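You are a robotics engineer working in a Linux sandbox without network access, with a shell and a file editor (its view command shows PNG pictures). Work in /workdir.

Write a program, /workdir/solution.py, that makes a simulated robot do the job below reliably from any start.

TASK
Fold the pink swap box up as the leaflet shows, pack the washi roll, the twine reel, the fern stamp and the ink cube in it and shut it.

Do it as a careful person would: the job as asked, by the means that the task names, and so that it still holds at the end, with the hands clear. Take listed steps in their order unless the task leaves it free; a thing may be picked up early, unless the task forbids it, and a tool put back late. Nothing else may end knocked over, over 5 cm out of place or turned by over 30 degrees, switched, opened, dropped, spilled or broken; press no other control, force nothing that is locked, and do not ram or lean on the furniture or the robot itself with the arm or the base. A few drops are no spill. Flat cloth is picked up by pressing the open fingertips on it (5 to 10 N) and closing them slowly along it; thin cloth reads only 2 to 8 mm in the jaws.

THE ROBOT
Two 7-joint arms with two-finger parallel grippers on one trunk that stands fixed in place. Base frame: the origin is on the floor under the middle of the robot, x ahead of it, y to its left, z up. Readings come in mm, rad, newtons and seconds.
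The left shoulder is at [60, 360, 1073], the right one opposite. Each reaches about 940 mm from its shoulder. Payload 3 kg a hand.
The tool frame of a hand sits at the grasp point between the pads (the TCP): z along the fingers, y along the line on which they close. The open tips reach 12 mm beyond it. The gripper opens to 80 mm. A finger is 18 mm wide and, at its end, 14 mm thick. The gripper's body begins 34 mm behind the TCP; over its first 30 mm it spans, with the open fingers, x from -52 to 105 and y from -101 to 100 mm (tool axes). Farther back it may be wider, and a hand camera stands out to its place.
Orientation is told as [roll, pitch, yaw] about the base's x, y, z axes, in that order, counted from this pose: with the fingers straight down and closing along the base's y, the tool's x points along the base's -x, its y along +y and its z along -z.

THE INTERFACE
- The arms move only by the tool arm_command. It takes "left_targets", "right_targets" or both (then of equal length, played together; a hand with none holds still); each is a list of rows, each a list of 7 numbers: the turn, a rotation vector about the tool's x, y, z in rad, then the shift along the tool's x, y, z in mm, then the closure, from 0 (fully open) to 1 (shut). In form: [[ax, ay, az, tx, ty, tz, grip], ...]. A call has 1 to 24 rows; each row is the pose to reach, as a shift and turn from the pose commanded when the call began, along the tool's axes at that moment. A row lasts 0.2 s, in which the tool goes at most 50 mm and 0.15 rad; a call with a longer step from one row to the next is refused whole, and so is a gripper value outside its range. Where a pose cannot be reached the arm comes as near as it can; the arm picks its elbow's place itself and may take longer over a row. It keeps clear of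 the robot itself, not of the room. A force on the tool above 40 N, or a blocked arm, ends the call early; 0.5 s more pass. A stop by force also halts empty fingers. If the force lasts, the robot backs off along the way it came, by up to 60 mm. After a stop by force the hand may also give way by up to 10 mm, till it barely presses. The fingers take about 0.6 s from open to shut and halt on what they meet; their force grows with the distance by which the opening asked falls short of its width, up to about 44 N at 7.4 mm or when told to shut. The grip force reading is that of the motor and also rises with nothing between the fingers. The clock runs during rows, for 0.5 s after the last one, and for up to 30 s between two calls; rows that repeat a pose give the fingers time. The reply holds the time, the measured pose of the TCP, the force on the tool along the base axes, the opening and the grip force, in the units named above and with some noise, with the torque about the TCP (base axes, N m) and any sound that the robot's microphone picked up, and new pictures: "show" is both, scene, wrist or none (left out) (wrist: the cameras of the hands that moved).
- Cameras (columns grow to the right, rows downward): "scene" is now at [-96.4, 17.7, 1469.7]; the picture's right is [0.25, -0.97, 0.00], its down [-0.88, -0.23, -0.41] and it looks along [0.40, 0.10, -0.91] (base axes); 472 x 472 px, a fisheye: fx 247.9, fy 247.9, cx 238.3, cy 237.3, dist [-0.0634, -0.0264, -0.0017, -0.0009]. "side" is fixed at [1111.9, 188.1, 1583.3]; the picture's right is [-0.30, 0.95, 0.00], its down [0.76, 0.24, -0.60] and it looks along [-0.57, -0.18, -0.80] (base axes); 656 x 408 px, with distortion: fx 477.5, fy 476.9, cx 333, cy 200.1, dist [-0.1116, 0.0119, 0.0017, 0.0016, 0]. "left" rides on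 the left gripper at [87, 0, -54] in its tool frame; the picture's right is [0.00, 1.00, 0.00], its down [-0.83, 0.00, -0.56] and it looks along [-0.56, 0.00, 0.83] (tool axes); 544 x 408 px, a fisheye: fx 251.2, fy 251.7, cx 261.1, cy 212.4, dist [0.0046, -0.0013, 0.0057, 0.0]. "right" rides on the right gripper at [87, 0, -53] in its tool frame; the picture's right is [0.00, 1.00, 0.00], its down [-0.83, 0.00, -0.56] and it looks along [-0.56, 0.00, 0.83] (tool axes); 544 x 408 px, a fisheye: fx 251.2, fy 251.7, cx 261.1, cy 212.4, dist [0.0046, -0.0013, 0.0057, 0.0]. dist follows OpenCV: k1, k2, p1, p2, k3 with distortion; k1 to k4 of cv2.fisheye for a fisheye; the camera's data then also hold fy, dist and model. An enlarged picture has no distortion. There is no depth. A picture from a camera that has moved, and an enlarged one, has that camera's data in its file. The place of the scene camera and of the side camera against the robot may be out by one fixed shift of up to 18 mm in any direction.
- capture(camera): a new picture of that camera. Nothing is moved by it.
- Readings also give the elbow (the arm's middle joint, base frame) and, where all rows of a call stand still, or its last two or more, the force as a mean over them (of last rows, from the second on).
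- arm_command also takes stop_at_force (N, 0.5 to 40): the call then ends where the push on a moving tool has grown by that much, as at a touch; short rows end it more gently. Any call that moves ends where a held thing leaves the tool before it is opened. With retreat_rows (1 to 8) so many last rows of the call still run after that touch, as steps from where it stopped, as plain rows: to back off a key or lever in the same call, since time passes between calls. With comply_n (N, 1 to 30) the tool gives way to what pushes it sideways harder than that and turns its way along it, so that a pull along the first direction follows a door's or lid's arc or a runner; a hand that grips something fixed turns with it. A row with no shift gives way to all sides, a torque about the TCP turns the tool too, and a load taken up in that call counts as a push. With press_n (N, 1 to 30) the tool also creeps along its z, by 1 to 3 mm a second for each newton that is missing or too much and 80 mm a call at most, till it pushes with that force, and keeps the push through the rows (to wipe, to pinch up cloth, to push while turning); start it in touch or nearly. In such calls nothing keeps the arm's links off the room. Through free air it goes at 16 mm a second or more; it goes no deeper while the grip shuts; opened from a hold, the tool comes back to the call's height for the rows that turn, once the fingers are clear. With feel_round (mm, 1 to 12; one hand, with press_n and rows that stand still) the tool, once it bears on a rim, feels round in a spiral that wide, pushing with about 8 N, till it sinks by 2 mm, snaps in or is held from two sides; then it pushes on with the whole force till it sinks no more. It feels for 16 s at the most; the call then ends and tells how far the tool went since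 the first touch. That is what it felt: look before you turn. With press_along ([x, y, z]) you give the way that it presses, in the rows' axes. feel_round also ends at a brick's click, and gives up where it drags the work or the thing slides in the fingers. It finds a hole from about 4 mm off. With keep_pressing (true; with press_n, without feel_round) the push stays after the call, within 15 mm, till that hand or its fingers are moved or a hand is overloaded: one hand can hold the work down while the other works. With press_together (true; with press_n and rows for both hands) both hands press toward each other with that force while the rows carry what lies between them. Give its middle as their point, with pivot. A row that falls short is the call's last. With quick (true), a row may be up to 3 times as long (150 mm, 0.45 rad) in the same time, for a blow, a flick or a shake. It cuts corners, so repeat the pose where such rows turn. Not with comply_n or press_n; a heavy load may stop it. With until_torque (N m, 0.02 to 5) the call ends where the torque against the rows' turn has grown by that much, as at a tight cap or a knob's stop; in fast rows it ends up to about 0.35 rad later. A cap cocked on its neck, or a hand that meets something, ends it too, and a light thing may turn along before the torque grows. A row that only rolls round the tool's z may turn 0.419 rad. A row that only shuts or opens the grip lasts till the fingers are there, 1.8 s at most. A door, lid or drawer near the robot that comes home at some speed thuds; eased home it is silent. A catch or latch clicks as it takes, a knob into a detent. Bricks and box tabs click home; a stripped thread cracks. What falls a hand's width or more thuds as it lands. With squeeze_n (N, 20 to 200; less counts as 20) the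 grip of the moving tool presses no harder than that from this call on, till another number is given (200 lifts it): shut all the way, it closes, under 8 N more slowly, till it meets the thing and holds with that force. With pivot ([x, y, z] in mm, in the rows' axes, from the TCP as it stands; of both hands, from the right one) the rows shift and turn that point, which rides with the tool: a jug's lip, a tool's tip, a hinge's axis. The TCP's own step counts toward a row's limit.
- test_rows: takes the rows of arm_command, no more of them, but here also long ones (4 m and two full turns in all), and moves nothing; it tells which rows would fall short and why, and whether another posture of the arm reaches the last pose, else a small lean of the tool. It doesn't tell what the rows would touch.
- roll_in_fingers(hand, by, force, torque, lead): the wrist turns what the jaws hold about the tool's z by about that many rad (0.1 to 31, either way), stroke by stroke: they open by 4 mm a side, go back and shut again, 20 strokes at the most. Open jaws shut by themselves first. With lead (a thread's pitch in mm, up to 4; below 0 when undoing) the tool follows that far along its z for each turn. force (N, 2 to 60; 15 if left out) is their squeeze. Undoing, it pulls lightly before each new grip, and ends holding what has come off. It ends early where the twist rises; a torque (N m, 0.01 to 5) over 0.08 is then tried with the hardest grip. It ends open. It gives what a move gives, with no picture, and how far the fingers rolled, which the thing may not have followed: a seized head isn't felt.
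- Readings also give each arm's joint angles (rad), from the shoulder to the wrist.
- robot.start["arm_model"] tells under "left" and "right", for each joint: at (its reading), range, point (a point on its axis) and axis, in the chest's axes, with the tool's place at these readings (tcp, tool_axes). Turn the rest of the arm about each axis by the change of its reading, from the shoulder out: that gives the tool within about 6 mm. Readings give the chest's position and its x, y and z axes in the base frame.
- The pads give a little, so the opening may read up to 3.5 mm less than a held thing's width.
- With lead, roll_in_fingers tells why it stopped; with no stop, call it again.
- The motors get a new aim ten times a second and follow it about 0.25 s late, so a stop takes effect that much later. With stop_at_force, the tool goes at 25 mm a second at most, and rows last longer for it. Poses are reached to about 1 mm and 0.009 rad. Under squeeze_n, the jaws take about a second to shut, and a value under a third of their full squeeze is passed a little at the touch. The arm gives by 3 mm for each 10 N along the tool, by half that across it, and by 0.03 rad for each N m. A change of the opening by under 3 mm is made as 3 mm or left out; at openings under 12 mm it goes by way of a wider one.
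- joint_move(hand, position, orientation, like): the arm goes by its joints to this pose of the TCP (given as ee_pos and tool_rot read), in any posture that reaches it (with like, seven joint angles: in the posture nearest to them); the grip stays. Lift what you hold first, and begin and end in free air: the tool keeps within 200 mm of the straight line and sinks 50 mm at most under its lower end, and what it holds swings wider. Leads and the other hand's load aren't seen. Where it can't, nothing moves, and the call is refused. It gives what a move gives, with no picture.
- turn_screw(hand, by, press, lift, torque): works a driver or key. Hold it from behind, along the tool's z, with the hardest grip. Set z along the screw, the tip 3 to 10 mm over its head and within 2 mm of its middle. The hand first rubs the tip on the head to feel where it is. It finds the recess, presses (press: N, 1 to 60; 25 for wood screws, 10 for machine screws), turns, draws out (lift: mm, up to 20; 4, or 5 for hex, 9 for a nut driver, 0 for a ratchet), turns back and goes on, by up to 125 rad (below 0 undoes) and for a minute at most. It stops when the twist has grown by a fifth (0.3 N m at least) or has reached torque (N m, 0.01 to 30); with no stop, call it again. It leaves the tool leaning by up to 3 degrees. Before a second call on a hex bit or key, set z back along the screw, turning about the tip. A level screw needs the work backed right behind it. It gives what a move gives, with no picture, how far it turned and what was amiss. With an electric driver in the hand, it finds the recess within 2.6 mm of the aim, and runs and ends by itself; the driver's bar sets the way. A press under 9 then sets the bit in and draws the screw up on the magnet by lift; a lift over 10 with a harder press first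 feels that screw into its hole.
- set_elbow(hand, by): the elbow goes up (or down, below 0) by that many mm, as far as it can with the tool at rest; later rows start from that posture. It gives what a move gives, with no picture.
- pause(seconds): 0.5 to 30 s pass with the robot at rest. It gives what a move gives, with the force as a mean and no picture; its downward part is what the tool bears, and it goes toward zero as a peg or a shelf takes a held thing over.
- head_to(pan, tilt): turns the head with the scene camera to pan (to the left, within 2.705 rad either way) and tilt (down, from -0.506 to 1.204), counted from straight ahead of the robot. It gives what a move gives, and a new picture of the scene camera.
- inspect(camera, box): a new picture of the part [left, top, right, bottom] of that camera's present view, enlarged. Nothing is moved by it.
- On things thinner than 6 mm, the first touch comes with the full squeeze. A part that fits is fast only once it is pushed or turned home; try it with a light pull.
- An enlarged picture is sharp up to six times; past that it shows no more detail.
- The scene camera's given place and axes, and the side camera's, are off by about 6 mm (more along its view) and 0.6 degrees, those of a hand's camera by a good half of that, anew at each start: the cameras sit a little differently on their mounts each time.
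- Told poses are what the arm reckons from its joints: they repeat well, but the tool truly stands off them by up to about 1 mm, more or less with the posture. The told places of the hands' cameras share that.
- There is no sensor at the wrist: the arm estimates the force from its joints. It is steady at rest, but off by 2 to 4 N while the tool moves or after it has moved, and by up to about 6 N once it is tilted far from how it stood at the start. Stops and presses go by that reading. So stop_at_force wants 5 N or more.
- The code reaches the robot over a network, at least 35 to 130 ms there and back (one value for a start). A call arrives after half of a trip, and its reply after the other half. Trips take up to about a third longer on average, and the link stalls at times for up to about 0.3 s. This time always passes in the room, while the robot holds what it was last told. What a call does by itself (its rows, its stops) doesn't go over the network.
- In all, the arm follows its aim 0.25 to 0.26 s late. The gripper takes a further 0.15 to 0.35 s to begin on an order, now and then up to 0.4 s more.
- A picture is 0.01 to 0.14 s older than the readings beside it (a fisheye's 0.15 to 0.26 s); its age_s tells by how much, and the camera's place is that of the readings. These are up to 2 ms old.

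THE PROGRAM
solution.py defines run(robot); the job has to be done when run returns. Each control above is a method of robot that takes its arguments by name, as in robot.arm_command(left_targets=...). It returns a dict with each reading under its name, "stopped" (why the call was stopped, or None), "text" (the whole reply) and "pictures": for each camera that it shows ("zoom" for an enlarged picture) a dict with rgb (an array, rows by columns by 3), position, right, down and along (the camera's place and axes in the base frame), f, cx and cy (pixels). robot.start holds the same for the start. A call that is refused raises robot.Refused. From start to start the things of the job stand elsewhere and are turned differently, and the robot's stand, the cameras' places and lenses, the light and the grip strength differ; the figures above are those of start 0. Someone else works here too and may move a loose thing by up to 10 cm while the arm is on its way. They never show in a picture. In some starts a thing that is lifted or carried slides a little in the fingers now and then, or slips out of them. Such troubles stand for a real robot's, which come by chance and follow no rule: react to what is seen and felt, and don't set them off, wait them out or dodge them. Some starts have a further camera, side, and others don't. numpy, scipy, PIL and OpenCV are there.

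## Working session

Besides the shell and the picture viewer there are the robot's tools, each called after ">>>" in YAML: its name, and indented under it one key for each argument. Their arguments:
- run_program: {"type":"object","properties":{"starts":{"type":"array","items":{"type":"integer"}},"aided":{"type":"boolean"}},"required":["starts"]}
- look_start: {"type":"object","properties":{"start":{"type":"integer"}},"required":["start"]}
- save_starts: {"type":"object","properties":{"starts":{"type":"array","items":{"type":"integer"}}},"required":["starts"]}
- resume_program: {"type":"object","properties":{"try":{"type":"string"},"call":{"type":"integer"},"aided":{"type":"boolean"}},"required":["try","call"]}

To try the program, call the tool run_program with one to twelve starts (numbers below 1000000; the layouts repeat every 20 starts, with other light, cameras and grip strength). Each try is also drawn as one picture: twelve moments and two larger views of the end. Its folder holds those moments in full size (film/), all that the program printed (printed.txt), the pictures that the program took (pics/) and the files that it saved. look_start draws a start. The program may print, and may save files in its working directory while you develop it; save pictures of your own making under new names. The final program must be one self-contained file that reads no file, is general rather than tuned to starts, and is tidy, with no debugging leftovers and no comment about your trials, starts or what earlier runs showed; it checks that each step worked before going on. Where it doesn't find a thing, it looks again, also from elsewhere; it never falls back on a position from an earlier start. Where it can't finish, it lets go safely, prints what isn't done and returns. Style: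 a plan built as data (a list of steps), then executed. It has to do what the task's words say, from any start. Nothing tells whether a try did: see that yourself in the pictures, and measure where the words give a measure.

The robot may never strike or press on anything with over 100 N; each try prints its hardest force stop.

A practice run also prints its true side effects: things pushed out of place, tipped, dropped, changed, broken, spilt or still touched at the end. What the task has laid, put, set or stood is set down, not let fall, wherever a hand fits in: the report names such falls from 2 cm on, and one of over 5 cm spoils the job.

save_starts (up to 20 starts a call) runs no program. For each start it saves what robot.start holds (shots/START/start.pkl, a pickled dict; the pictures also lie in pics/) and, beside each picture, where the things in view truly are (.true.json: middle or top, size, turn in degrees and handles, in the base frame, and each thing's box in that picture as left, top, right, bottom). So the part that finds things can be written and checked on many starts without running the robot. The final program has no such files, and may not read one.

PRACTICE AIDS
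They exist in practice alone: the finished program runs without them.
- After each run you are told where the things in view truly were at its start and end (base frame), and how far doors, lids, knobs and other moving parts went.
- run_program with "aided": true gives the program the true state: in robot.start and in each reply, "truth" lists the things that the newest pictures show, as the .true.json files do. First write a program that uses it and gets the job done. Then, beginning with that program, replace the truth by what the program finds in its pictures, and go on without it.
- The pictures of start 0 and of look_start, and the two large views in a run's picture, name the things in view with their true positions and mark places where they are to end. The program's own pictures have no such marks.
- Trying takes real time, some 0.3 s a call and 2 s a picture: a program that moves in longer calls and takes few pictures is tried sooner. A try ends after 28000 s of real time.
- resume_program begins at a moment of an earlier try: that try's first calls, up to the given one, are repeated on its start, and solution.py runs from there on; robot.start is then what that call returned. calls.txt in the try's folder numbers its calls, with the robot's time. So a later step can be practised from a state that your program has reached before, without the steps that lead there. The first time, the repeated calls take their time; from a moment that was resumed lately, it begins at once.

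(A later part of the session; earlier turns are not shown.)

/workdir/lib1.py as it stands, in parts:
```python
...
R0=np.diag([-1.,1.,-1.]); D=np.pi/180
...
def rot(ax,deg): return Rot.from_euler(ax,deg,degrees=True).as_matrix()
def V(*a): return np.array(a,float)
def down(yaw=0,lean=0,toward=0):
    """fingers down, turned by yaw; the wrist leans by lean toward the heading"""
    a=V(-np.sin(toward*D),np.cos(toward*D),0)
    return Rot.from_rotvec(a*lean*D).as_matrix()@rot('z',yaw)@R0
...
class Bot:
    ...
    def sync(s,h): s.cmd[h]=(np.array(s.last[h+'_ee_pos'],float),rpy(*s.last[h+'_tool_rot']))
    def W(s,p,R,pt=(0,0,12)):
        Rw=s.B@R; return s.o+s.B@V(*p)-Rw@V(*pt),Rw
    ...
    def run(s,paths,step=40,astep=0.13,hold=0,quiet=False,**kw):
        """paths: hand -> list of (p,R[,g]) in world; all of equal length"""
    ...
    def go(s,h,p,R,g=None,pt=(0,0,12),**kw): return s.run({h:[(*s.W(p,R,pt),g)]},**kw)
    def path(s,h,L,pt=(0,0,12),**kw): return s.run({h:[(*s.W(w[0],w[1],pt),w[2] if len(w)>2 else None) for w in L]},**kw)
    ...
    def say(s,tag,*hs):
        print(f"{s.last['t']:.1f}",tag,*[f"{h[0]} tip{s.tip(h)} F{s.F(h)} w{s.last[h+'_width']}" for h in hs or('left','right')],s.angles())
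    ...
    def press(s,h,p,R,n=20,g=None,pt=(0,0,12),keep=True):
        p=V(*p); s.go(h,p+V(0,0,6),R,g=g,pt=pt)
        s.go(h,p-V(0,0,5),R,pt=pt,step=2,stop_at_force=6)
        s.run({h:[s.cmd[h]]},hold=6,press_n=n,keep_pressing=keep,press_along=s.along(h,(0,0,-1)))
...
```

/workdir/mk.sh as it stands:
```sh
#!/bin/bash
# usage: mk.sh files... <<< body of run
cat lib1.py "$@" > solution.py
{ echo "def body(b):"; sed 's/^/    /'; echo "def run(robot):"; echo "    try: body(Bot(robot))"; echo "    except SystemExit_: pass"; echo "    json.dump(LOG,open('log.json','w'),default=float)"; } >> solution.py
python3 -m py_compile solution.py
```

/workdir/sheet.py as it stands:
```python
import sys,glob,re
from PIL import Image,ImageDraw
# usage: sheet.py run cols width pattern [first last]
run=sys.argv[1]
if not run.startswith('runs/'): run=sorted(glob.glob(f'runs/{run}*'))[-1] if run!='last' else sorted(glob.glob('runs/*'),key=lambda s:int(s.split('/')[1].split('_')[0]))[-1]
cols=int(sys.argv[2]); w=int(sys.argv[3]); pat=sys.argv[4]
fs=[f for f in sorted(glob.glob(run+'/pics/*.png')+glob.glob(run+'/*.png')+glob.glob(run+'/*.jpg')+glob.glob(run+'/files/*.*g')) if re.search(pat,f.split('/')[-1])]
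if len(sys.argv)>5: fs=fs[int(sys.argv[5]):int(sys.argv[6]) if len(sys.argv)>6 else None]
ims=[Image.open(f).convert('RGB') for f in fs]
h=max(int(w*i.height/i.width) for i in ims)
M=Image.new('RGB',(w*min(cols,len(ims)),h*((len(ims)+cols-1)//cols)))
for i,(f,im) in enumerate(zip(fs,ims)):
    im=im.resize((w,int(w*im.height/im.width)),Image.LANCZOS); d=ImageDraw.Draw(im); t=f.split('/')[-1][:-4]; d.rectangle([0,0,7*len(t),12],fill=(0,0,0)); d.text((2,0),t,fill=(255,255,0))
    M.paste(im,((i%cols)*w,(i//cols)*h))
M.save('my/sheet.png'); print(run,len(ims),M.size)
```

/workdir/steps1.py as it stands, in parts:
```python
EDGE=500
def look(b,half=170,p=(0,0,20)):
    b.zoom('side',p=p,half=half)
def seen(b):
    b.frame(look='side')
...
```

View /workdir/my/leaf.png

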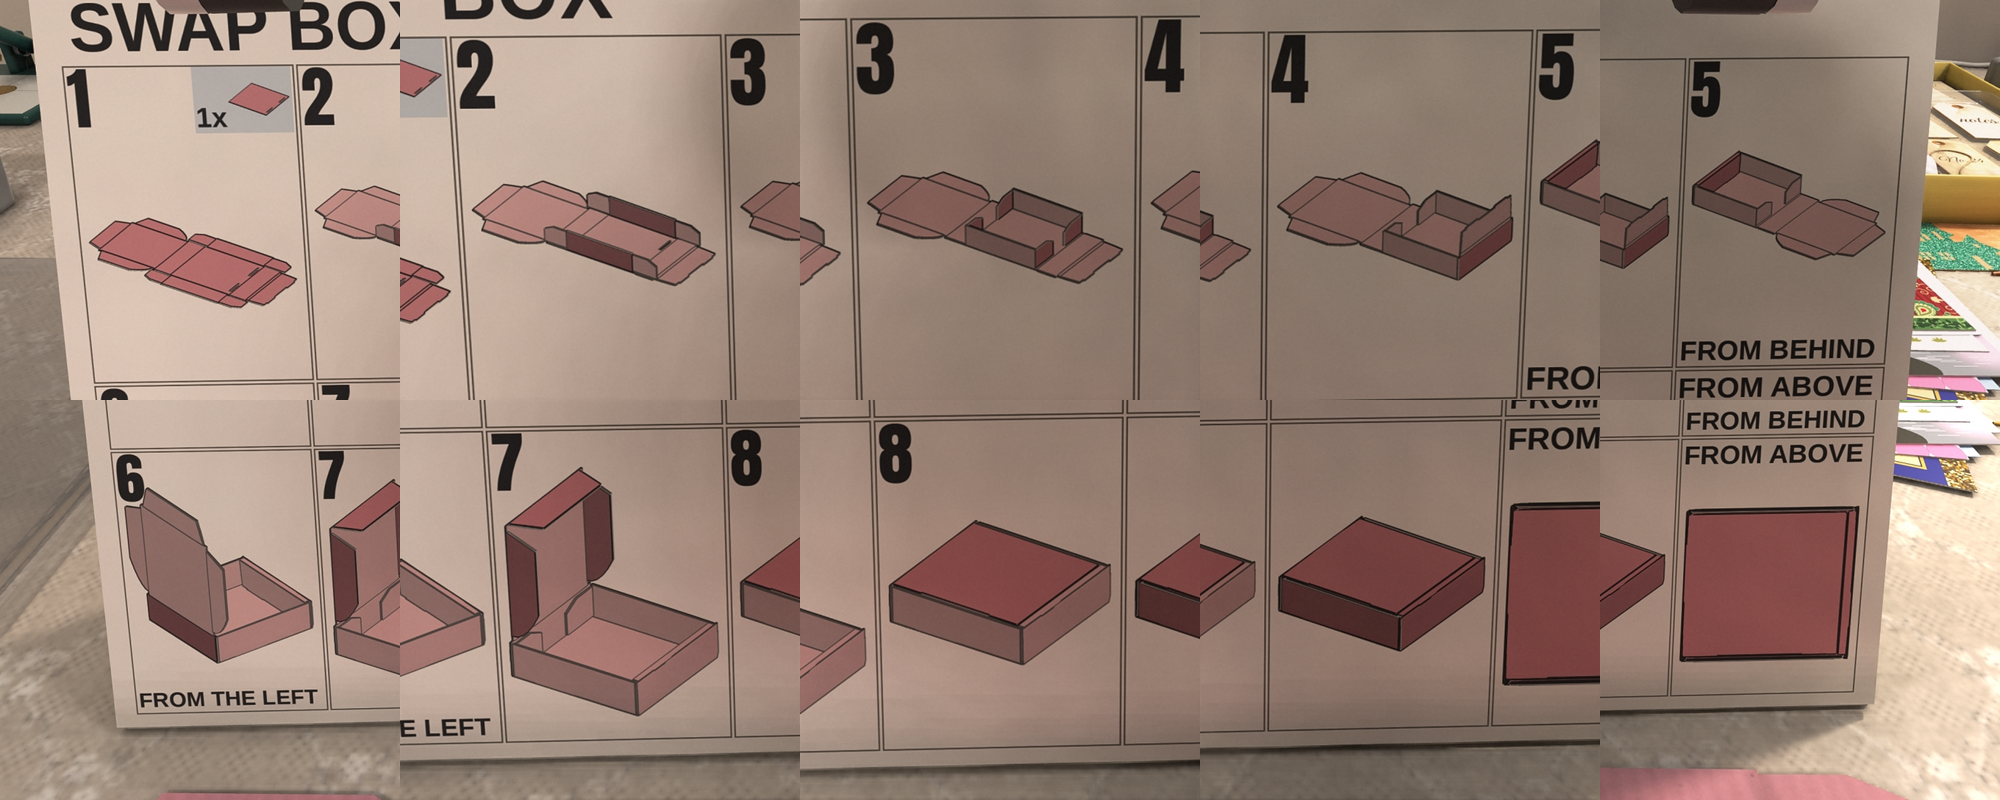

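View /workdir/my/blank.png

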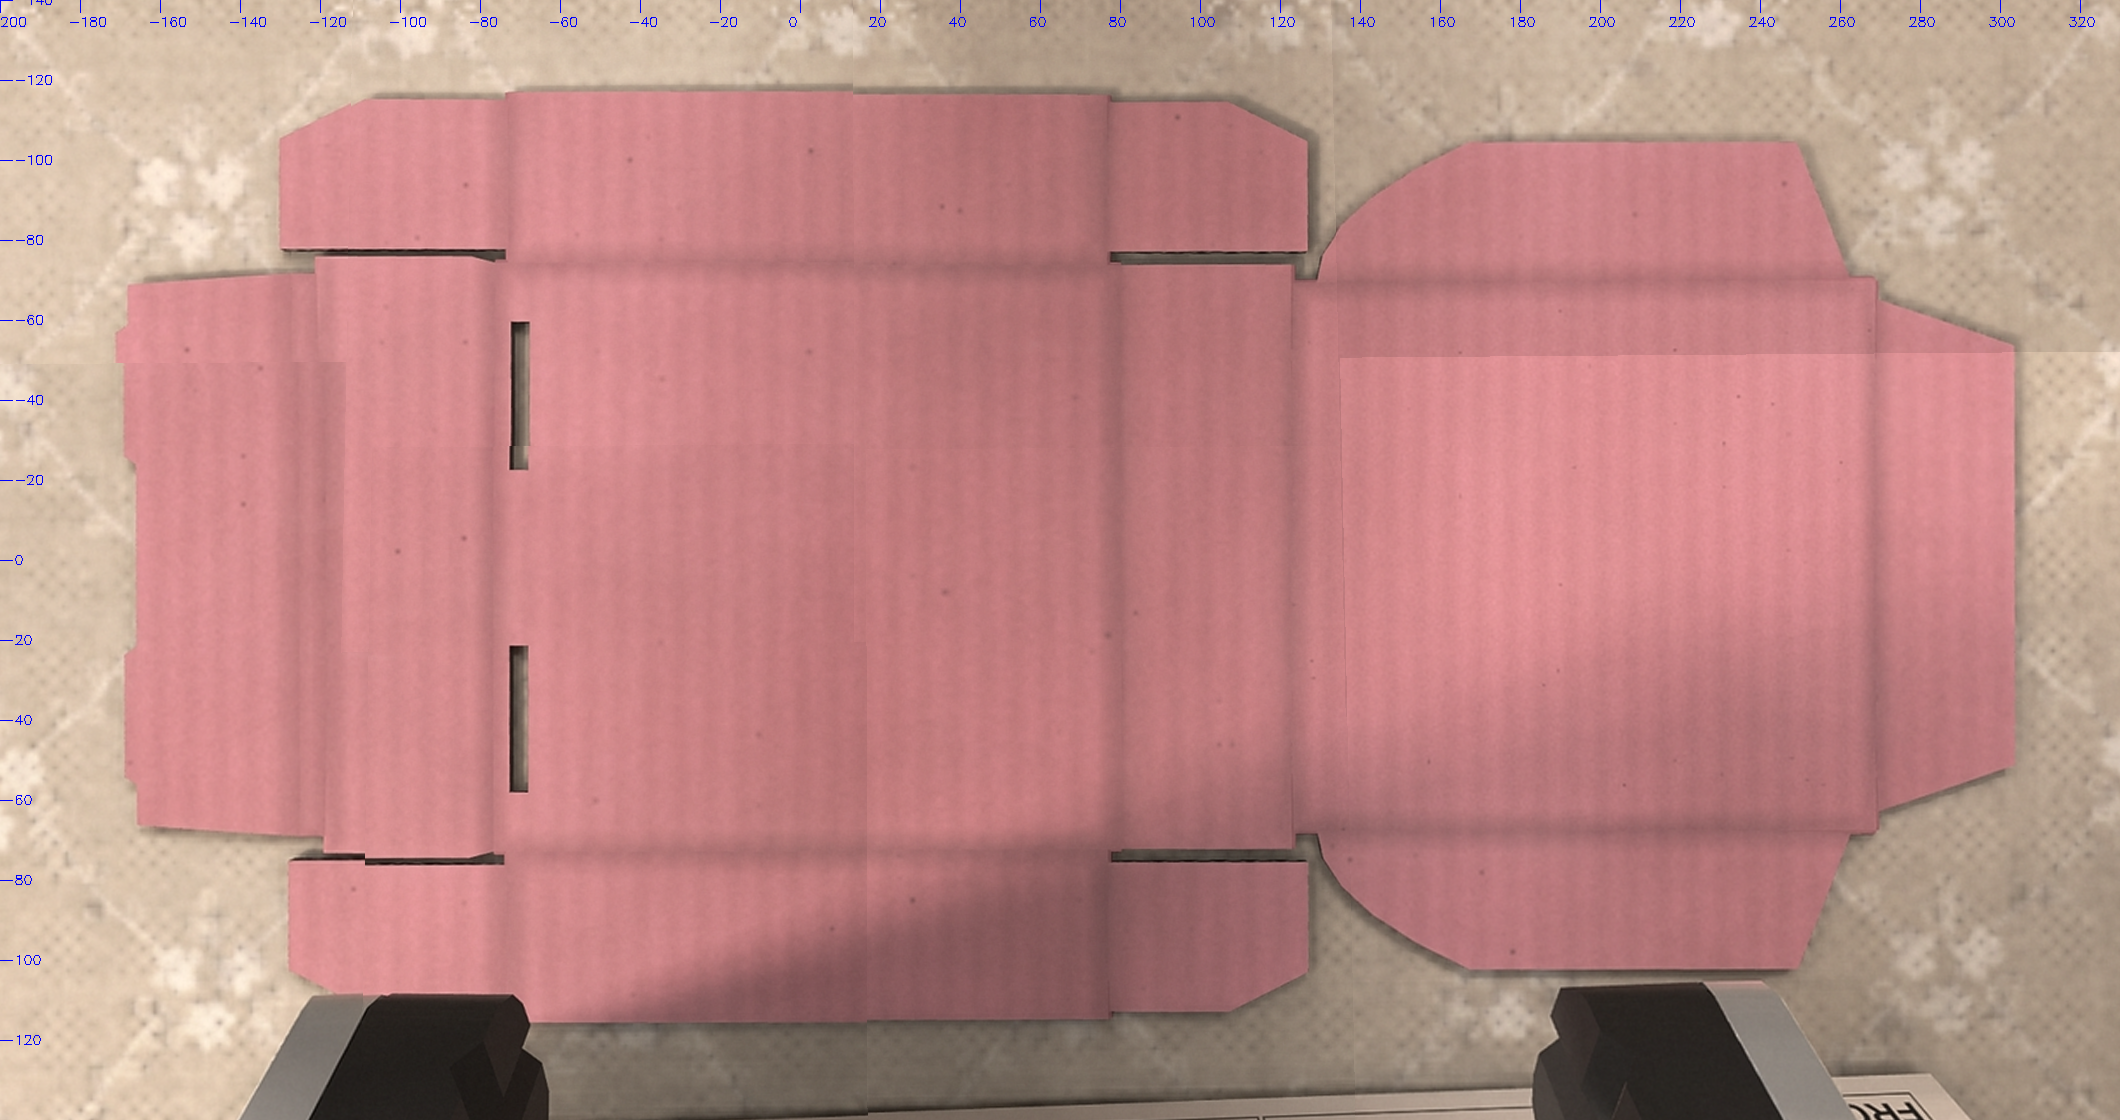

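```bash
cd /workdir; cat runs/024_start0/printed.txt | cut -c1-330; tail -32 runs/024_start0/calls.txt | cut -c1-160; python3 sheet.py last 3 640 'zoom' -6
```

```text
190.2 hold l tip[13.9 58.   7.9] F[-4.2  1.6 21.1] w63.7 r tip[-109.3 -230.3  110.2] F[ 1.  -1.2  0.2] w0.0 Lbackear=87.0 Lfrontear=88.4 Lside=67.1 Rbackear=85.1 Rfrontear=82.1 Rside=63.7 | box [556.0, 172.0, 761.0] 1.0 tilt 0
193.9 under r tip[ -68.2 -160.   -28.3] F[-2.5 -1.2 -0.6] w0.0 Lbackear=86.9 Lfrontear=88.4 Lside=67.3 Rbackear=84.9 Rside=63.8 | box [556.0, 172.0, 761.0] 1.0 tilt 0
195.5 wall 10 r tip[ -68.2 -159.     1.2] F[-1.6 -0.5 -3.7] w0.0 backwall=1.1 frontwall=5.8 innerwall=1.9 Lbackear=86.9 Lfrontear=88.4 Lside=67.3 Rbackear=85.0 Rside=63.8 walltop=2.5 | box [556.0, 171.0, 763.0] 1.0 tilt 1
197.5 wall 40 r tip[ -68.2 -151.4   40.7] F[-0.8 -3.  -2.5] w0.0 backwall=6.7 frontwall=16.2 innerwall=3.2 Lbackear=90.5 Lfrontear=88.4 Lside=68.1 Rbackear=89.6 Rside=63.9 walltop=4.2 | box [557.0, 171.0, 771.0] 1.0 tilt 7
199.4 wall 70 r tip[ -68.5 -122.7   69.5] F[-2.9 -5.1 -0.8] w0.0 backwall=6.5 frontwall=52.9 innerwall=3.2 Lbackear=90.7 Lfrontear=88.4 Lside=68.2 Rbackear=90.4 Rside=63.9 walltop=4.2 | box [558.0, 171.0, 770.0] 2.0 tilt 6
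201.0 wall 90 r tip[-68.6 -96.8  79.6] F[-2.3 -4.2 -1.7] w0.0 backwall=7.1 frontwall=76.6 innerwall=2.9 Lbackear=90.9 Lfrontear=88.4 Lside=68.2 Rbackear=91.1 Rside=63.9 walltop=4.2 | box [558.0, 171.0, 771.0] 2.0 tilt 7
203.8 turned r tip[-38.8 -94.   78.3] F[-5.3 -3.5 -1.5] w0.0 backwall=4.0 frontwall=80.1 innerwall=1.0 Lbackear=60.5 Lfrontear=88.5 Lside=70.4 Rbackear=89.0 Rside=71.4 walltop=2.0 | box [578.0, 163.0, 767.0] 11.0 tilt 4
205.8 open r tip[ -38.  -109.1   72.4] F[-0.9 -0.6 -0.6] w33.8 backwall=2.3 frontwall=40.4 innerwall=1.4 Lbackear=57.7 Lfrontear=88.5 Lside=71.2 Rbackear=88.4 Rside=71.7 walltop=1.3 | box [578.0, 163.0, 765.0] 11.0 tilt 2
207.6 roll (30, 34, -20) r tip[-38.2 -90.1  71.2] F[-0.4 -1.6  0.3] w33.8 backwall=2.2 frontwall=40.4 innerwall=1.4 Lbackear=57.6 Lfrontear=88.4 Lside=71.3 Rbackear=88.3 Rside=71.7 walltop=1.3 | box [578.0, 163.0, 765.0] 11.0 tilt 2
209.3 roll (60, 34, -20) r tip[-37.9 -73.8  58.7] F[-0.2 -2.2  0.7] w33.8 backwall=1.8 frontwall=40.4 innerwall=1.4 Lbackear=57.0 Lfrontear=89.4 Lside=71.4 Rbackear=87.9 Rside=71.7 walltop=1.3 | box [578.0, 163.0, 764.0] 11.0 tilt 2
   OFF right 6.9
211.1 roll (90, 34, -20) r tip[-36.9 -68.6  50.8] F[ 0.7 -7.3 13.7] w33.8 frontwall=40.3 innerwall=1.4 Lbackear=60.1 Lfrontear=102.0 Lside=73.8 Rbackear=85.1 Rside=72.0 walltop=1.3 | box [578.0, 163.0, 761.0] 11.0 tilt 0
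   OFF right 14.7
212.8 roll (120, 35, -15) r tip[-35.4 -67.   45.9] F[ 1.3 -5.5 25.6] w33.5 frontwall=40.3 innerwall=1.4 Lbackear=59.5 Lfrontear=103.7 Lside=75.3 Rbackear=85.1 Rside=72.0 walltop=1.3 | box [578.0, 163.0, 761.0] 11.0 tilt 0
217.1 free r tip[-35.2 -66.9  45.6] F[-1.2 -5.  26.4] w33.5 frontwall=40.3 innerwall=1.4 Lbackear=71.8 Lfrontear=103.6 Lside=75.4 Rfrontear=88.7 walltop=1.3 | box [578.0, 163.0, 762.0] 12.0 tilt 0
   OFF right 21.9
218.8 roll (150, 24, -5) r tip[-31.4 -68.4  43. ] F[ 3.2 -4.1 38.2] w24.1 frontwall=40.2 innerwall=1.4 Lbackear=71.8 Lfrontear=106.3 Lside=82.5 Rfrontear=88.6 walltop=1.3 | box [578.0, 164.0, 762.0] 11.0 tilt 0
219.8 ABORT stopped in row 2 (right hand): the force on the tool passed its limit at 43 N (the readings are from l tip[  1.2 219.8 130.5] F[ 0.2  0.1 -1.2] w63.7 r tip[-30.9 -67.1  45.8] F[-0.3  0.7  5.1] w27.4 frontwall=40.1 innerwall=1.4 Lbackear=71.9 Lfrontear=97.9 Lside=81.0 Rfrontear=88.6 Rside=70.2 walltop=1.3 | box [575.0
105 178.3 s arm_command
106 180.2 s arm_command
107 180.2 s capture
108 183.0 s arm_command
109 184.9 s arm_command
110 185.0 s capture
111 186.1 s arm_command
112 187.1 s arm_command
113 188.2 s arm_command
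114 190.2 s arm_command
115 191.8 s arm_command
116 192.8 s arm_command
117 193.9 s arm_command
118 195.5 s arm_command
119 197.5 s arm_command
120 199.4 s arm_command
121 201.0 s arm_command
122 201.1 s inspect
123 203.8 s arm_command
124 205.8 s arm_command
125 207.6 s arm_command
126 209.3 s arm_command
127 211.1 s arm_command
128 212.8 s arm_command
129 212.9 s inspect
130 214.6 s arm_command
131 215.6 s arm_command
132 217.1 s arm_command
133 218.8 s arm_command
134 218.9 s inspect
135 219.8 s arm_command
136 219.8 s inspect
runs/024_start0 4 (1920, 802)
```

View /workdir/my/sheet.png

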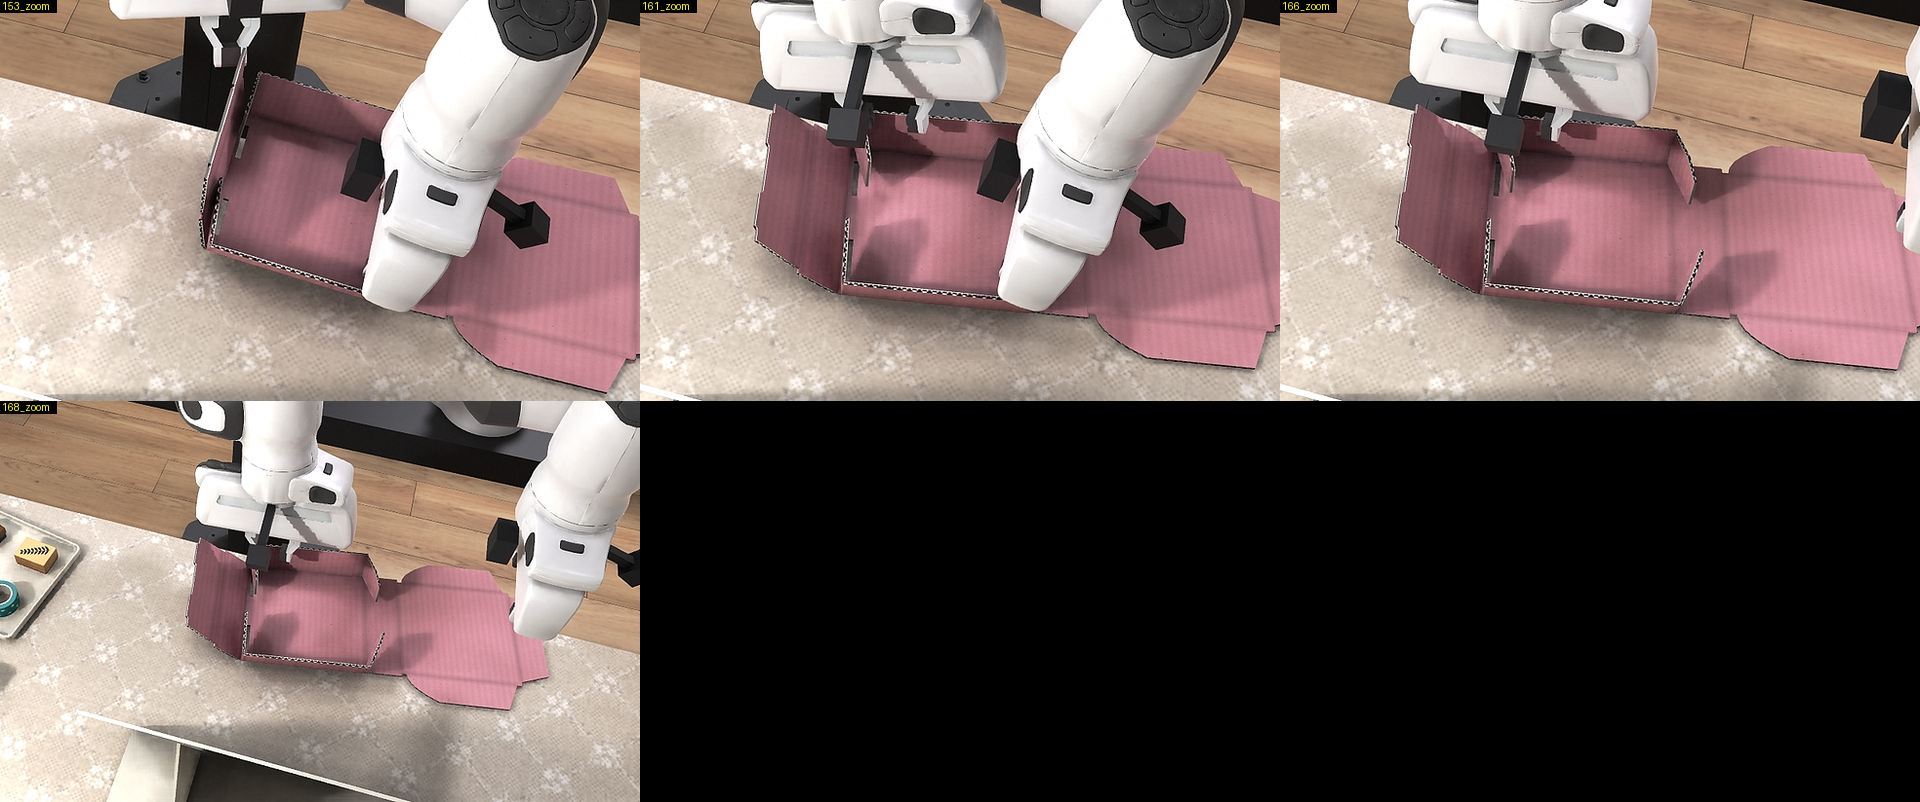

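View /workdir/my/hand.png

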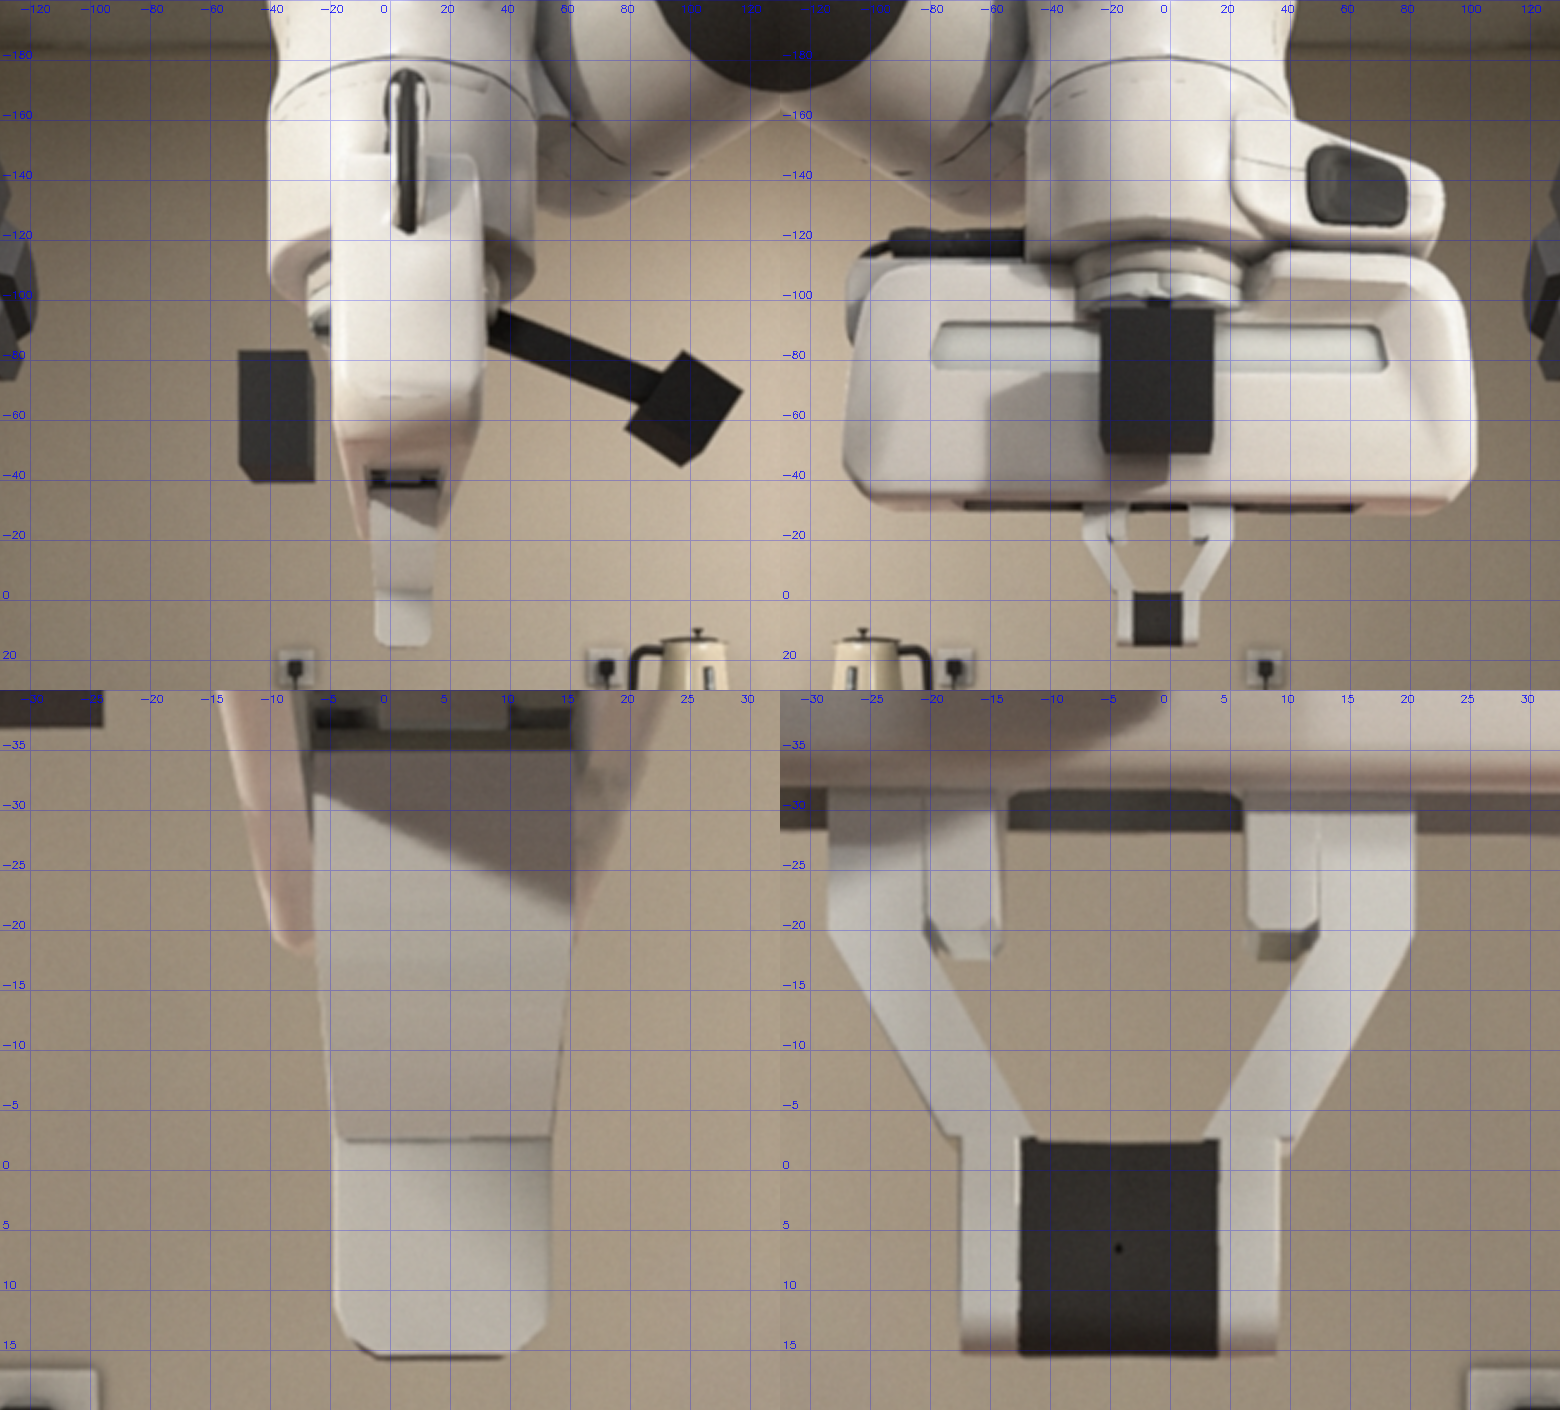

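```bash
cd /workdir; cat > steps2.py <<'E'
def tilt(yaw,tx=0,ty=0):
    """wrist leans by tx toward +x and by ty toward +y"""
    return rot('x',-ty)@rot('y',tx)@rot('z',yaw)@R0
def front_wall(b):
    H=down(-90)
    b.go('right',(-110,-230,110),down(170,15,205),g=1)
    b.go('left',(10,100,110),H,g=0.25); seen(b); b.go('left',(20,42,80),H); b.sync('left')
    b.press('left',(20,42,3),H,20); b.say('hold')
    R1=tilt(180,-20,-25); h='right'; X=EDGE-b.o[0]-13; pt=(0,13.3,12)
    b.go(h,(X-25,-190,10),R1,pt=pt); b.go(h,(X-20,-180,-22),R1,pt=pt); b.sync(h); b.go(h,(X,-178,-22),R1,step=10,pt=pt); b.go(h,(X,-163,-20),R1,step=10,pt=pt); b.say('under',h)
    def at(a,X): 
        t=a*D; r=90; e=V(-79-r*np.cos(t),1.4+r*np.sin(t)); d=np.interp(a,(0,60),(15,15))
        return (X,e[0]+d*np.sin(25*D),e[1]-d*np.cos(25*D))
    for A in ((0,10),(20,30,40),(50,60)):
        b.path(h,[(at(a,X),R1) for a in A],hold=1,step=8,pt=pt); b.say(f'wall {A[-1]}',h)
    look(b)
    b.path(h,[((X,-175,50),R1),((-45,-180,45),R1)],pt=pt); b.say('off',h)
def roll(b):
    h='right'; X=-45
    def at(psi,w,ty,s=36,fw=90):
        t=psi*D; f=fw*D; P=V(-79-43*np.cos(f),1.4+43*np.sin(f))
        t0=f-np.pi/2; P=P+6*V(np.sin(t0+t/2),np.cos(t0+t/2))+s*V(np.sin(t0+t),np.cos(t0+t)); n=V(-np.cos(t0+t),np.sin(t0+t))
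        u=V(np.cos(ty*D),-np.sin(ty*D)); P=P+n*(1.4+6.7*abs(n@u))
        return (*b.W((X,*P),tilt(180,-8,ty),(0,w/2+6.7,12)),1-w/80)
    seen(b)
    for A in (((0,0,-25,30,30),(0,0,-25,30,50)),((0,0,-25,30,70),(0,0,-20,36,90)),((15,0,-20),(30,20,-20)),((45,40,-20),(60,40,-20))):
        b.run({h:[at(*a) for a in A]},step=6,astep=0.05,hold=2); b.say(f'roll {A[-1]}',h)
    look(b)
    for A in (((75,42,-15),(90,42,-15)),):
        b.run({h:[at(*a) for a in A]},step=6,astep=0.05,hold=2); b.say(f'roll {A[-1]}',h)
    look(b)
E
python3 - <<'E'
import sys; sys.path.insert(0,'/workdir')
exec(open('/workdir/lib1.py').read()); exec(open('/workdir/steps2.py').read())
print(tilt(180,0,0)); print(down(180)@V(0,1,0))
E
```

```text
[[ 1. -0.  0.]
 [-0. -1.  0.]
 [ 0.  0. -1.]]
[-0. -1.  0.]
```

```bash
cd /workdir; sed -i 's/pt=(0,13.3,12)/pt=(0,-13.3,12)/; s/(0,w\/2+6.7,12)/(0,-w\/2-6.7,12)/' steps2.py; ./mk.sh steps1.py steps2.py <<'E'
seen(b); front_wall(b); roll(b)
E
```

```text
(no output)
```

>>> resume_program:
  try: "runs/023_start0"
  call: 106
  aided: true

```text
start 0: the program ran to its end; ended at 208 s after 22 calls; force stops 0; side effects: swap box is still touched; swap box inner is still touched; picture: runs/025_start0/film.png
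truly, at the start (base frame, mm): pink swap box middle [646.0, 144.0, 761.0], turned -1.0 degrees; washi roll middle [679.0, -223.0, 774.0], turned -100.0 degrees; pink swap box inside top [646.0, 146.0, 763.0], turned -1.0 degrees; twine reel middle [665.0, -301.0, 779.0], turned -100.0 degrees; fern stamp middle [601.0, -209.0, 775.0], turned -96.0 degrees; ink cube middle [587.0, -287.0, 774.0], turned -105.0 degrees; pink swap box back wall middle [647.0, 245.0, 761.0], turned to -0.0 degrees (shut 90.0, open 0.0); box leaflet middle [855.0, 217.0, 883.0], turned -89.0 degrees; pink swap box right side middle [742.0, 143.0, 761.0], turned to 0.0 degrees (shut 90.0, open 0.0); pink swap box left side middle [551.0, 145.0, 761.0], turned to 0.0 degrees (shut 90.0, open 0.0); pink swap box right back ear middle [743.0, 243.0, 761.0], turned to 0.0 degrees (shut 90.0, open 0.0); pink swap box left back ear middle [552.0, 245.0, 761.0], turned to 0.0 degrees (shut 90.0, open 0.0); pink swap box front wall middle [645.0, 43.0, 761.0], turned to -0.0 degrees (shut 90.0, open 0.0); pink swap box lid middle [648.0, 340.0, 761.0], turned to 0.0 degrees (shut 90.0, open 0.0); pink swap box wall top middle [645.0, 19.0, 761.0], turned to 0.0 degrees (shut 90.0, open 0.0); pink swap box right lid wing middle [734.0, 342.0, 761.0], turned to 0.0 degrees (shut 90.0, open 0.0)
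truly, at the end (base frame, mm): pink swap box middle [556.0, 172.0, 761.0], turned 1.0 degrees; washi roll middle [679.0, -223.0, 774.0], turned -100.0 degrees; pink swap box inside top [556.0, 174.0, 763.0], turned 1.0 degrees; twine reel middle [665.0, -301.0, 779.0], turned -100.0 degrees; fern stamp middle [601.0, -209.0, 775.0], turned -96.0 degrees; ink cube middle [587.0, -287.0, 774.0], turned -105.0 degrees; pink swap box inner wall middle [557.0, 91.0, 832.0], turned to 5.2 degrees (shut 90.0, open 0.0); pink swap box right back ear middle [617.0, 250.0, 792.0], turned to 85.9 degrees (shut 90.0, open 0.0); pink swap box back wall middle [555.0, 273.0, 761.0], turned to 0.0 degrees (shut 90.0, open 0.0); pink swap box left front ear middle [499.0, 95.0, 792.0], turned to 88.4 degrees (shut 90.0, open 0.0); pink swap box wall top middle [557.0, 89.0, 808.0], turned to 6.0 degrees (shut 90.0, open 0.0); pink swap box right side middle [640.0, 173.0, 781.0], turned to 63.4 degrees (shut 90.0, open 0.0); pink swap box front wall middle [557.0, 91.0, 783.0], turned to 84.2 degrees (shut 90.0, open 0.0); pink swap box left back ear middle [495.0, 247.0, 791.0], turned to 90.2 degrees (shut 90.0, open 0.0); pink swap box left side middle [473.0, 171.0, 781.0], turned to 66.8 degrees (shut 90.0, open 0.0); pink swap box right front ear middle [616.0, 95.0, 793.0], turned to 86.7 degrees (shut 90.0, open 0.0)
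truly, parts that move: pink swap box back wall turns from 90 (shut) to 0 (open) degrees: -0 at the start, -0 to -0 on the way, 0 at the end; pink swap box right side turns from 90 (shut) to 0 (open) degrees: 0 at the start, 0 to 63.4 on the way, 63.4 at the end; pink swap box left side turns from 90 (shut) to 0 (open) degrees: 0 at the start, 0 to 66.8 on the way, 66.8 at the end; pink swap box right back ear turns from 90 (shut) to 0 (open) degrees: 0 at the start, 0 to 85.9 on the way, 85.9 at the end; pink swap box left back ear turns from 90 (shut) to 0 (open) degrees: 0 at the start, 0 to 90.2 on the way, 90.2 at the end; pink swap box front wall turns from 90 (shut) to 0 (open) degrees: -0 at the start, -0 to 84.2 on the way, 84.2 at the end; pink swap box lid turns from 90 (shut) to 0 (open) degrees: 0 at the start, 0 to 0 on the way, -0 at the end; pink swap box wall top turns from 90 (shut) to 0 (open) degrees: 0 at the start, 0 to 9.2 on the way, 6 at the end
190.9 hold l tip[20.7 42.7  3.2] F[-7.4  1.4 19. ] w59.8 r tip[-109.6 -230.8  110.3] F[ 0.5 -1.1 -0.7] w0.0 Lbackear=90.2 Lfrontear=88.4 Lside=66.8 Rbackear=85.9 Rfrontear=82.1 Rside=63.4 | box [555.0, 172.0, 761.0] 1.0 tilt 0
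195.1 under r tip[ -67.8 -175.2  -26. ] F[ 0.9 -3.4 -2.4] w0.0 Lbackear=90.2 Lfrontear=88.4 Lside=66.8 Rbackear=85.9 Rfrontear=82.1 Rside=63.4 | box [555.0, 172.0, 761.0] 1.0 tilt 0
196.4 wall 10 r tip[ -67.4 -173.9   -2.9] F[-0.8 -2.2 -1.2] w0.0 frontwall=7.3 innerwall=3.0 Lbackear=90.2 Lfrontear=88.4 Lside=66.8 Rbackear=85.9 Rfrontear=82.1 Rside=63.4 walltop=3.7 | box [555.0, 172.0, 761.0] 1.0 tilt 0
198.4 wall 40 r tip[ -67.3 -154.1   39.3] F[-0.8 -2.4 -1.7] w0.0 frontwall=32.2 innerwall=7.8 Lbackear=90.2 Lfrontear=88.4 Lside=66.8 Rbackear=85.9 Rfrontear=82.1 Rside=63.4 walltop=9.2 | box [555.0, 172.0, 761.0] 1.0 tilt 0
199.9 wall 60 r tip[ -66.9 -130.1   59.6] F[ 1.9 -3.1 -1.4] w0.0 frontwall=54.1 innerwall=6.3 Lbackear=90.2 Lfrontear=88.4 Lside=66.8 Rbackear=85.9 Rfrontear=82.1 Rside=63.4 walltop=7.6 | box [555.0, 172.0, 761.0] 1.0 tilt 0
201.2 off r tip[ -45.6 -191.7   39.3] F[ 1.6 -0.4 -0.2] w0.0 frontwall=23.3 innerwall=1.1 Lbackear=90.2 Lfrontear=88.4 Lside=66.8 Rbackear=85.9 Rfrontear=82.1 Rside=63.4 walltop=1.0 | box [555.0, 172.0, 761.0] 1.0 tilt 0
204.4 roll (0, 0, -25, 30, 50) r tip[ -44.7 -142.3   53.4] F[ 0.2 -3.1 -2.5] w0.0 frontwall=45.4 innerwall=6.1 Lbackear=90.2 Lfrontear=88.4 Lside=66.8 Rbackear=85.9 Rfrontear=82.1 Rside=63.4 walltop=6.8 | box [556.0, 172.0, 761.0] 1.0 tilt 0
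207.6 roll (0, 0, -20, 36, 90) r tip[-45.2 -93.9  82.9] F[ 1.  -2.2  0. ] w0.0 frontwall=84.2 innerwall=5.2 Lbackear=90.2 Lfrontear=88.4 Lside=66.8 Rbackear=85.9 Rfrontear=86.7 Rside=63.4 walltop=6.0 | box [556.0, 172.0, 761.0] 1.0 tilt 0
   >> ['right hand out of reach, approached as far as the arm can: row 1 (row 1: the arm would meet the other arm; short by 6.0 mm and 0.0 rad)']
208.4 ABORT None l tip[21.6 42.5  3. ] F[-1.4  2.2 19.8] w59.8 r tip[-45.3 -93.9  82.9] F[ 1.  -2.1  0.2] w0.0 frontwall=84.2 innerwall=5.2 Lbackear=90.2 Lfrontear=88.4 Lside=66.8 Rbackear=85.9 Rfrontear=86.7 Rside=63.4 walltop=6.0 | box [556.0, 172.0, 761.0] 1.0 tilt 0
```

```bash
cd /workdir; cat arm.py; cat fake.py; cat t1.py; python3 sheet.py last 2 800 'zoom' -2
```

```text
import pickle,numpy as np
from lib1 import *
AM=pickle.load(open('/workdir/shots/0/start.pkl','rb'))['arm_model']
C=V(0,0,1073.1)
def fk(h,q):
    m=AM[h]; R=np.eye(3); t=np.zeros(3); P=[];A=[]
    for i in range(7):
        p=V(*m['point'][i]); a=V(*m['axis'][i]); a/=np.linalg.norm(a)
        P.append(R@p+t+C); A.append(R@a)
        Q=Rot.from_rotvec(a*(q[i]-m['at'][i])).as_matrix()
        t=t+R@(p-Q@p); R=R@Q
    return V(*P),V(*A),R@V(*m['tcp'])+t+C,R@V(*m['tool_axes']).T
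def ik(h,p,R,q,it=30,qn=None,k=0.0):
    q=V(*q); rg=V(*AM[h]['range'])
    for _ in range(it):
        P,A,x,Rx=fk(h,q); e=np.r_[(p-x)/300,Rot.from_matrix(R@Rx.T).as_rotvec()]
        J=np.r_[np.cross(A,x-P).T/300,A.T]; Ji=J.T@np.linalg.inv(J@J.T+1e-4*np.eye(6))
        d=Ji@e
        if qn is not None: d+=k*(np.eye(7)-Ji@J)@(qn-q)
        q=np.clip(q+d*min(1,0.3/(abs(d).max()+1e-9)),rg[:,0],rg[:,1])
        if qn is None and abs(e).max()<1e-4: break
    P,A,x,Rx=fk(h,q)
    return q,np.linalg.norm(p-x)+300*Rot.from_matrix(R@Rx.T).magnitude()
def hand_spheres(w=0):
    S=[]
    for y in np.linspace(-86,86,13):
        S+=[(0,y,-50,15,'body'),(0,y,-72,19,'body'),(0,y,-98,20,'body')]
    for s in(-1,1): S+=[(0,s*(w/2+6.7),5,8,'finger'),(0,s*(w/2+12),-10,9,'finger'),(0,s*(w/2+16),-25,10,'finger')]
    S+=[(-40,y,z,13,'lbox') for y in(-6,6) for z in(-54,-74)]+[(93,0,-66,23,'cam'),(60,0,-82,8,'cam')]
    S+=[(0,0,z,45,'wrist') for z in(-150,-175,-200,-225,-250)]+[(0,60,-135,28,'knob'),(0,-60,-125,12,'knob')]
    return S
def spheres(h,q,w=0):
    P,A,x,R=fk(h,q); S=[(*(x+R@V(*s[:3])),s[3],s[4]) for s in hand_spheres(w)]
    W=P[5]; E=P[3]; j7=x-207*R[:,2]
    S+=[(*(W+A[5]*d),50,'j6') for d in(-45,-20,0,20,45)]+[(*(W+(j7-W)*.5),48,'l6')]
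    back=A[4]*np.sign(A[4]@(E-W))
    S+=[(*(W+back*d+A[5]*s*o),r,'fore') for d,o,r in((50,55,35),(100,50,32),(150,45,32),(200,25,40),(250,0,58),(300,0,58)) for s in(-1,1)]
    S+=[(*(E+A[3]*d),60,'elbow') for d in(-50,0,50)]
    return S
def gap(qL,qR,wL=0,wR=0):
    a=spheres('left',qL,wL); b=spheres('right',qR,wR)
    X=V(*[s[:4] for s in a]);Y=V(*[s[:4] for s in b])
    d=np.linalg.norm(X[:,None,:3]-Y[None,:,:3],axis=2)-X[:,None,3]-Y[None,:,3]
    i,j=np.unravel_index(d.argmin(),d.shape); return round(d[i,j]),a[i][4],b[j][4]
from arm import *
import traceback
class Fake:
    """kinematic stand-in: reports clearances between the arms and to joint limits"""
    def __init__(s,box=(550,170),q=None,verbose=False):
        s.q=q or {h:V(*AM[h]['at']) for h in AM}; s.cmd={h:fk(h,s.q[h])[2:] for h in AM}; s.w={h:80. for h in AM}; s.t=0; s.box=box; s.verbose=verbose
        s.start=s.reply()
    def reply(s,stopped=None):
        r=dict(stopped=stopped,text='t:',t=s.t,pictures={},truth=[dict(name='pink swap box',centre=[*s.box,761],yaw=0,tilt=0)])
        for h in AM:
            p,R=s.cmd[h]; r[h+'_ee_pos']=p; r[h+'_tool_rot']=Rot.from_matrix(R@R0.T).as_euler('xyz'); r[h+'_width']=s.w[h]; r[h+'_contact_force']=[0,0,0]; r[h+'_joint angles']=s.q[h]; r[h+'_grasp_force']=0
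        return r
    def arm_command(s,left_targets=None,right_targets=None,**kw):
        T={h:t for h,t in(('left',left_targets),('right',right_targets)) if t}; c0=dict(s.cmd); worst=(999,); err=0; lim=(9,); stopped=None; low=(999,)
        for i in range(len(next(iter(T.values())))):
            moved=False
            for h in T:
                r=T[h][i]; p,R=c0[h]; new=(p+R@V(*r[3:6]),R@Rot.from_rotvec(r[:3]).as_matrix()); s.w[h]=80*(1-r[6])
                if i and np.allclose(new[0],s.cmd[h][0]) and np.allclose(new[1],s.cmd[h][1]): continue
                moved=True; s.cmd[h]=new
                s.q[h],e=ik(h,*s.cmd[h],s.q[h]); err=max(err,e); rg=V(*AM[h]['range']); m=np.minimum(s.q[h]-rg[:,0],rg[:,1]-s.q[h]); lim=min(lim,(round(float(m.min()),2),h,int(m.argmin())+1))
                for x in spheres(h,s.q[h],s.w[h]):
                    if x[4]!='finger' and x[0]+x[3]>s.box[0]-50: low=min(low,(round(x[2]-x[3]-760),h,x[4]))
                if 'stop_at_force' in kw and (s.cmd[h][0]+12*s.cmd[h][1][:,2])[2]<763.5: stopped='as much as'
            if moved: worst=min(worst,gap(s.q['left'],s.q['right'],s.w['left'],s.w['right']))
            s.t+=.2
            if stopped: break
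        s.t+=.5
        bad=worst[0]<55 or err>2 or lim[0]<0.15 or low[0]<20
        if bad or s.verbose:
            fr=[f for f in traceback.extract_stack() if 'steps' in f.filename or f.filename=='<stdin>'][-1]
            print(f"   {fr.name}:{fr.lineno}",'/'.join(T),'gap',worst,'err',round(err),'lim',lim,'low',low,*(['\n      ',np.round(s.q['left'],2),np.round(s.q['right'],2)] if s.verbose else []))
        return s.reply(stopped)
    def pause(s,seconds): s.t+=seconds; return s.reply()
    def capture(s,camera): return s.reply()
def fakebot(edge,Y=170,**k):
    b=Bot(Fake((edge+50,Y),**k)); b.zoom=lambda *a,**k:None; b.say=lambda *a,**k:None; b.frame(); return b
from fake import *
import sys
for edge in (350,420,550):
    print('EDGE',edge)
    g=dict(globals()); [exec(compile(open(f).read(),f,'exec'),g) for f in sorted(__import__('glob').glob('steps[0-9].py'))]; g['EDGE']=edge
    b=fakebot(edge); b.go('left',(0,20,60),down(0))
    [g[f](b) for f in sys.argv[1:]]
runs/025_start0 2 (1600, 502)
```

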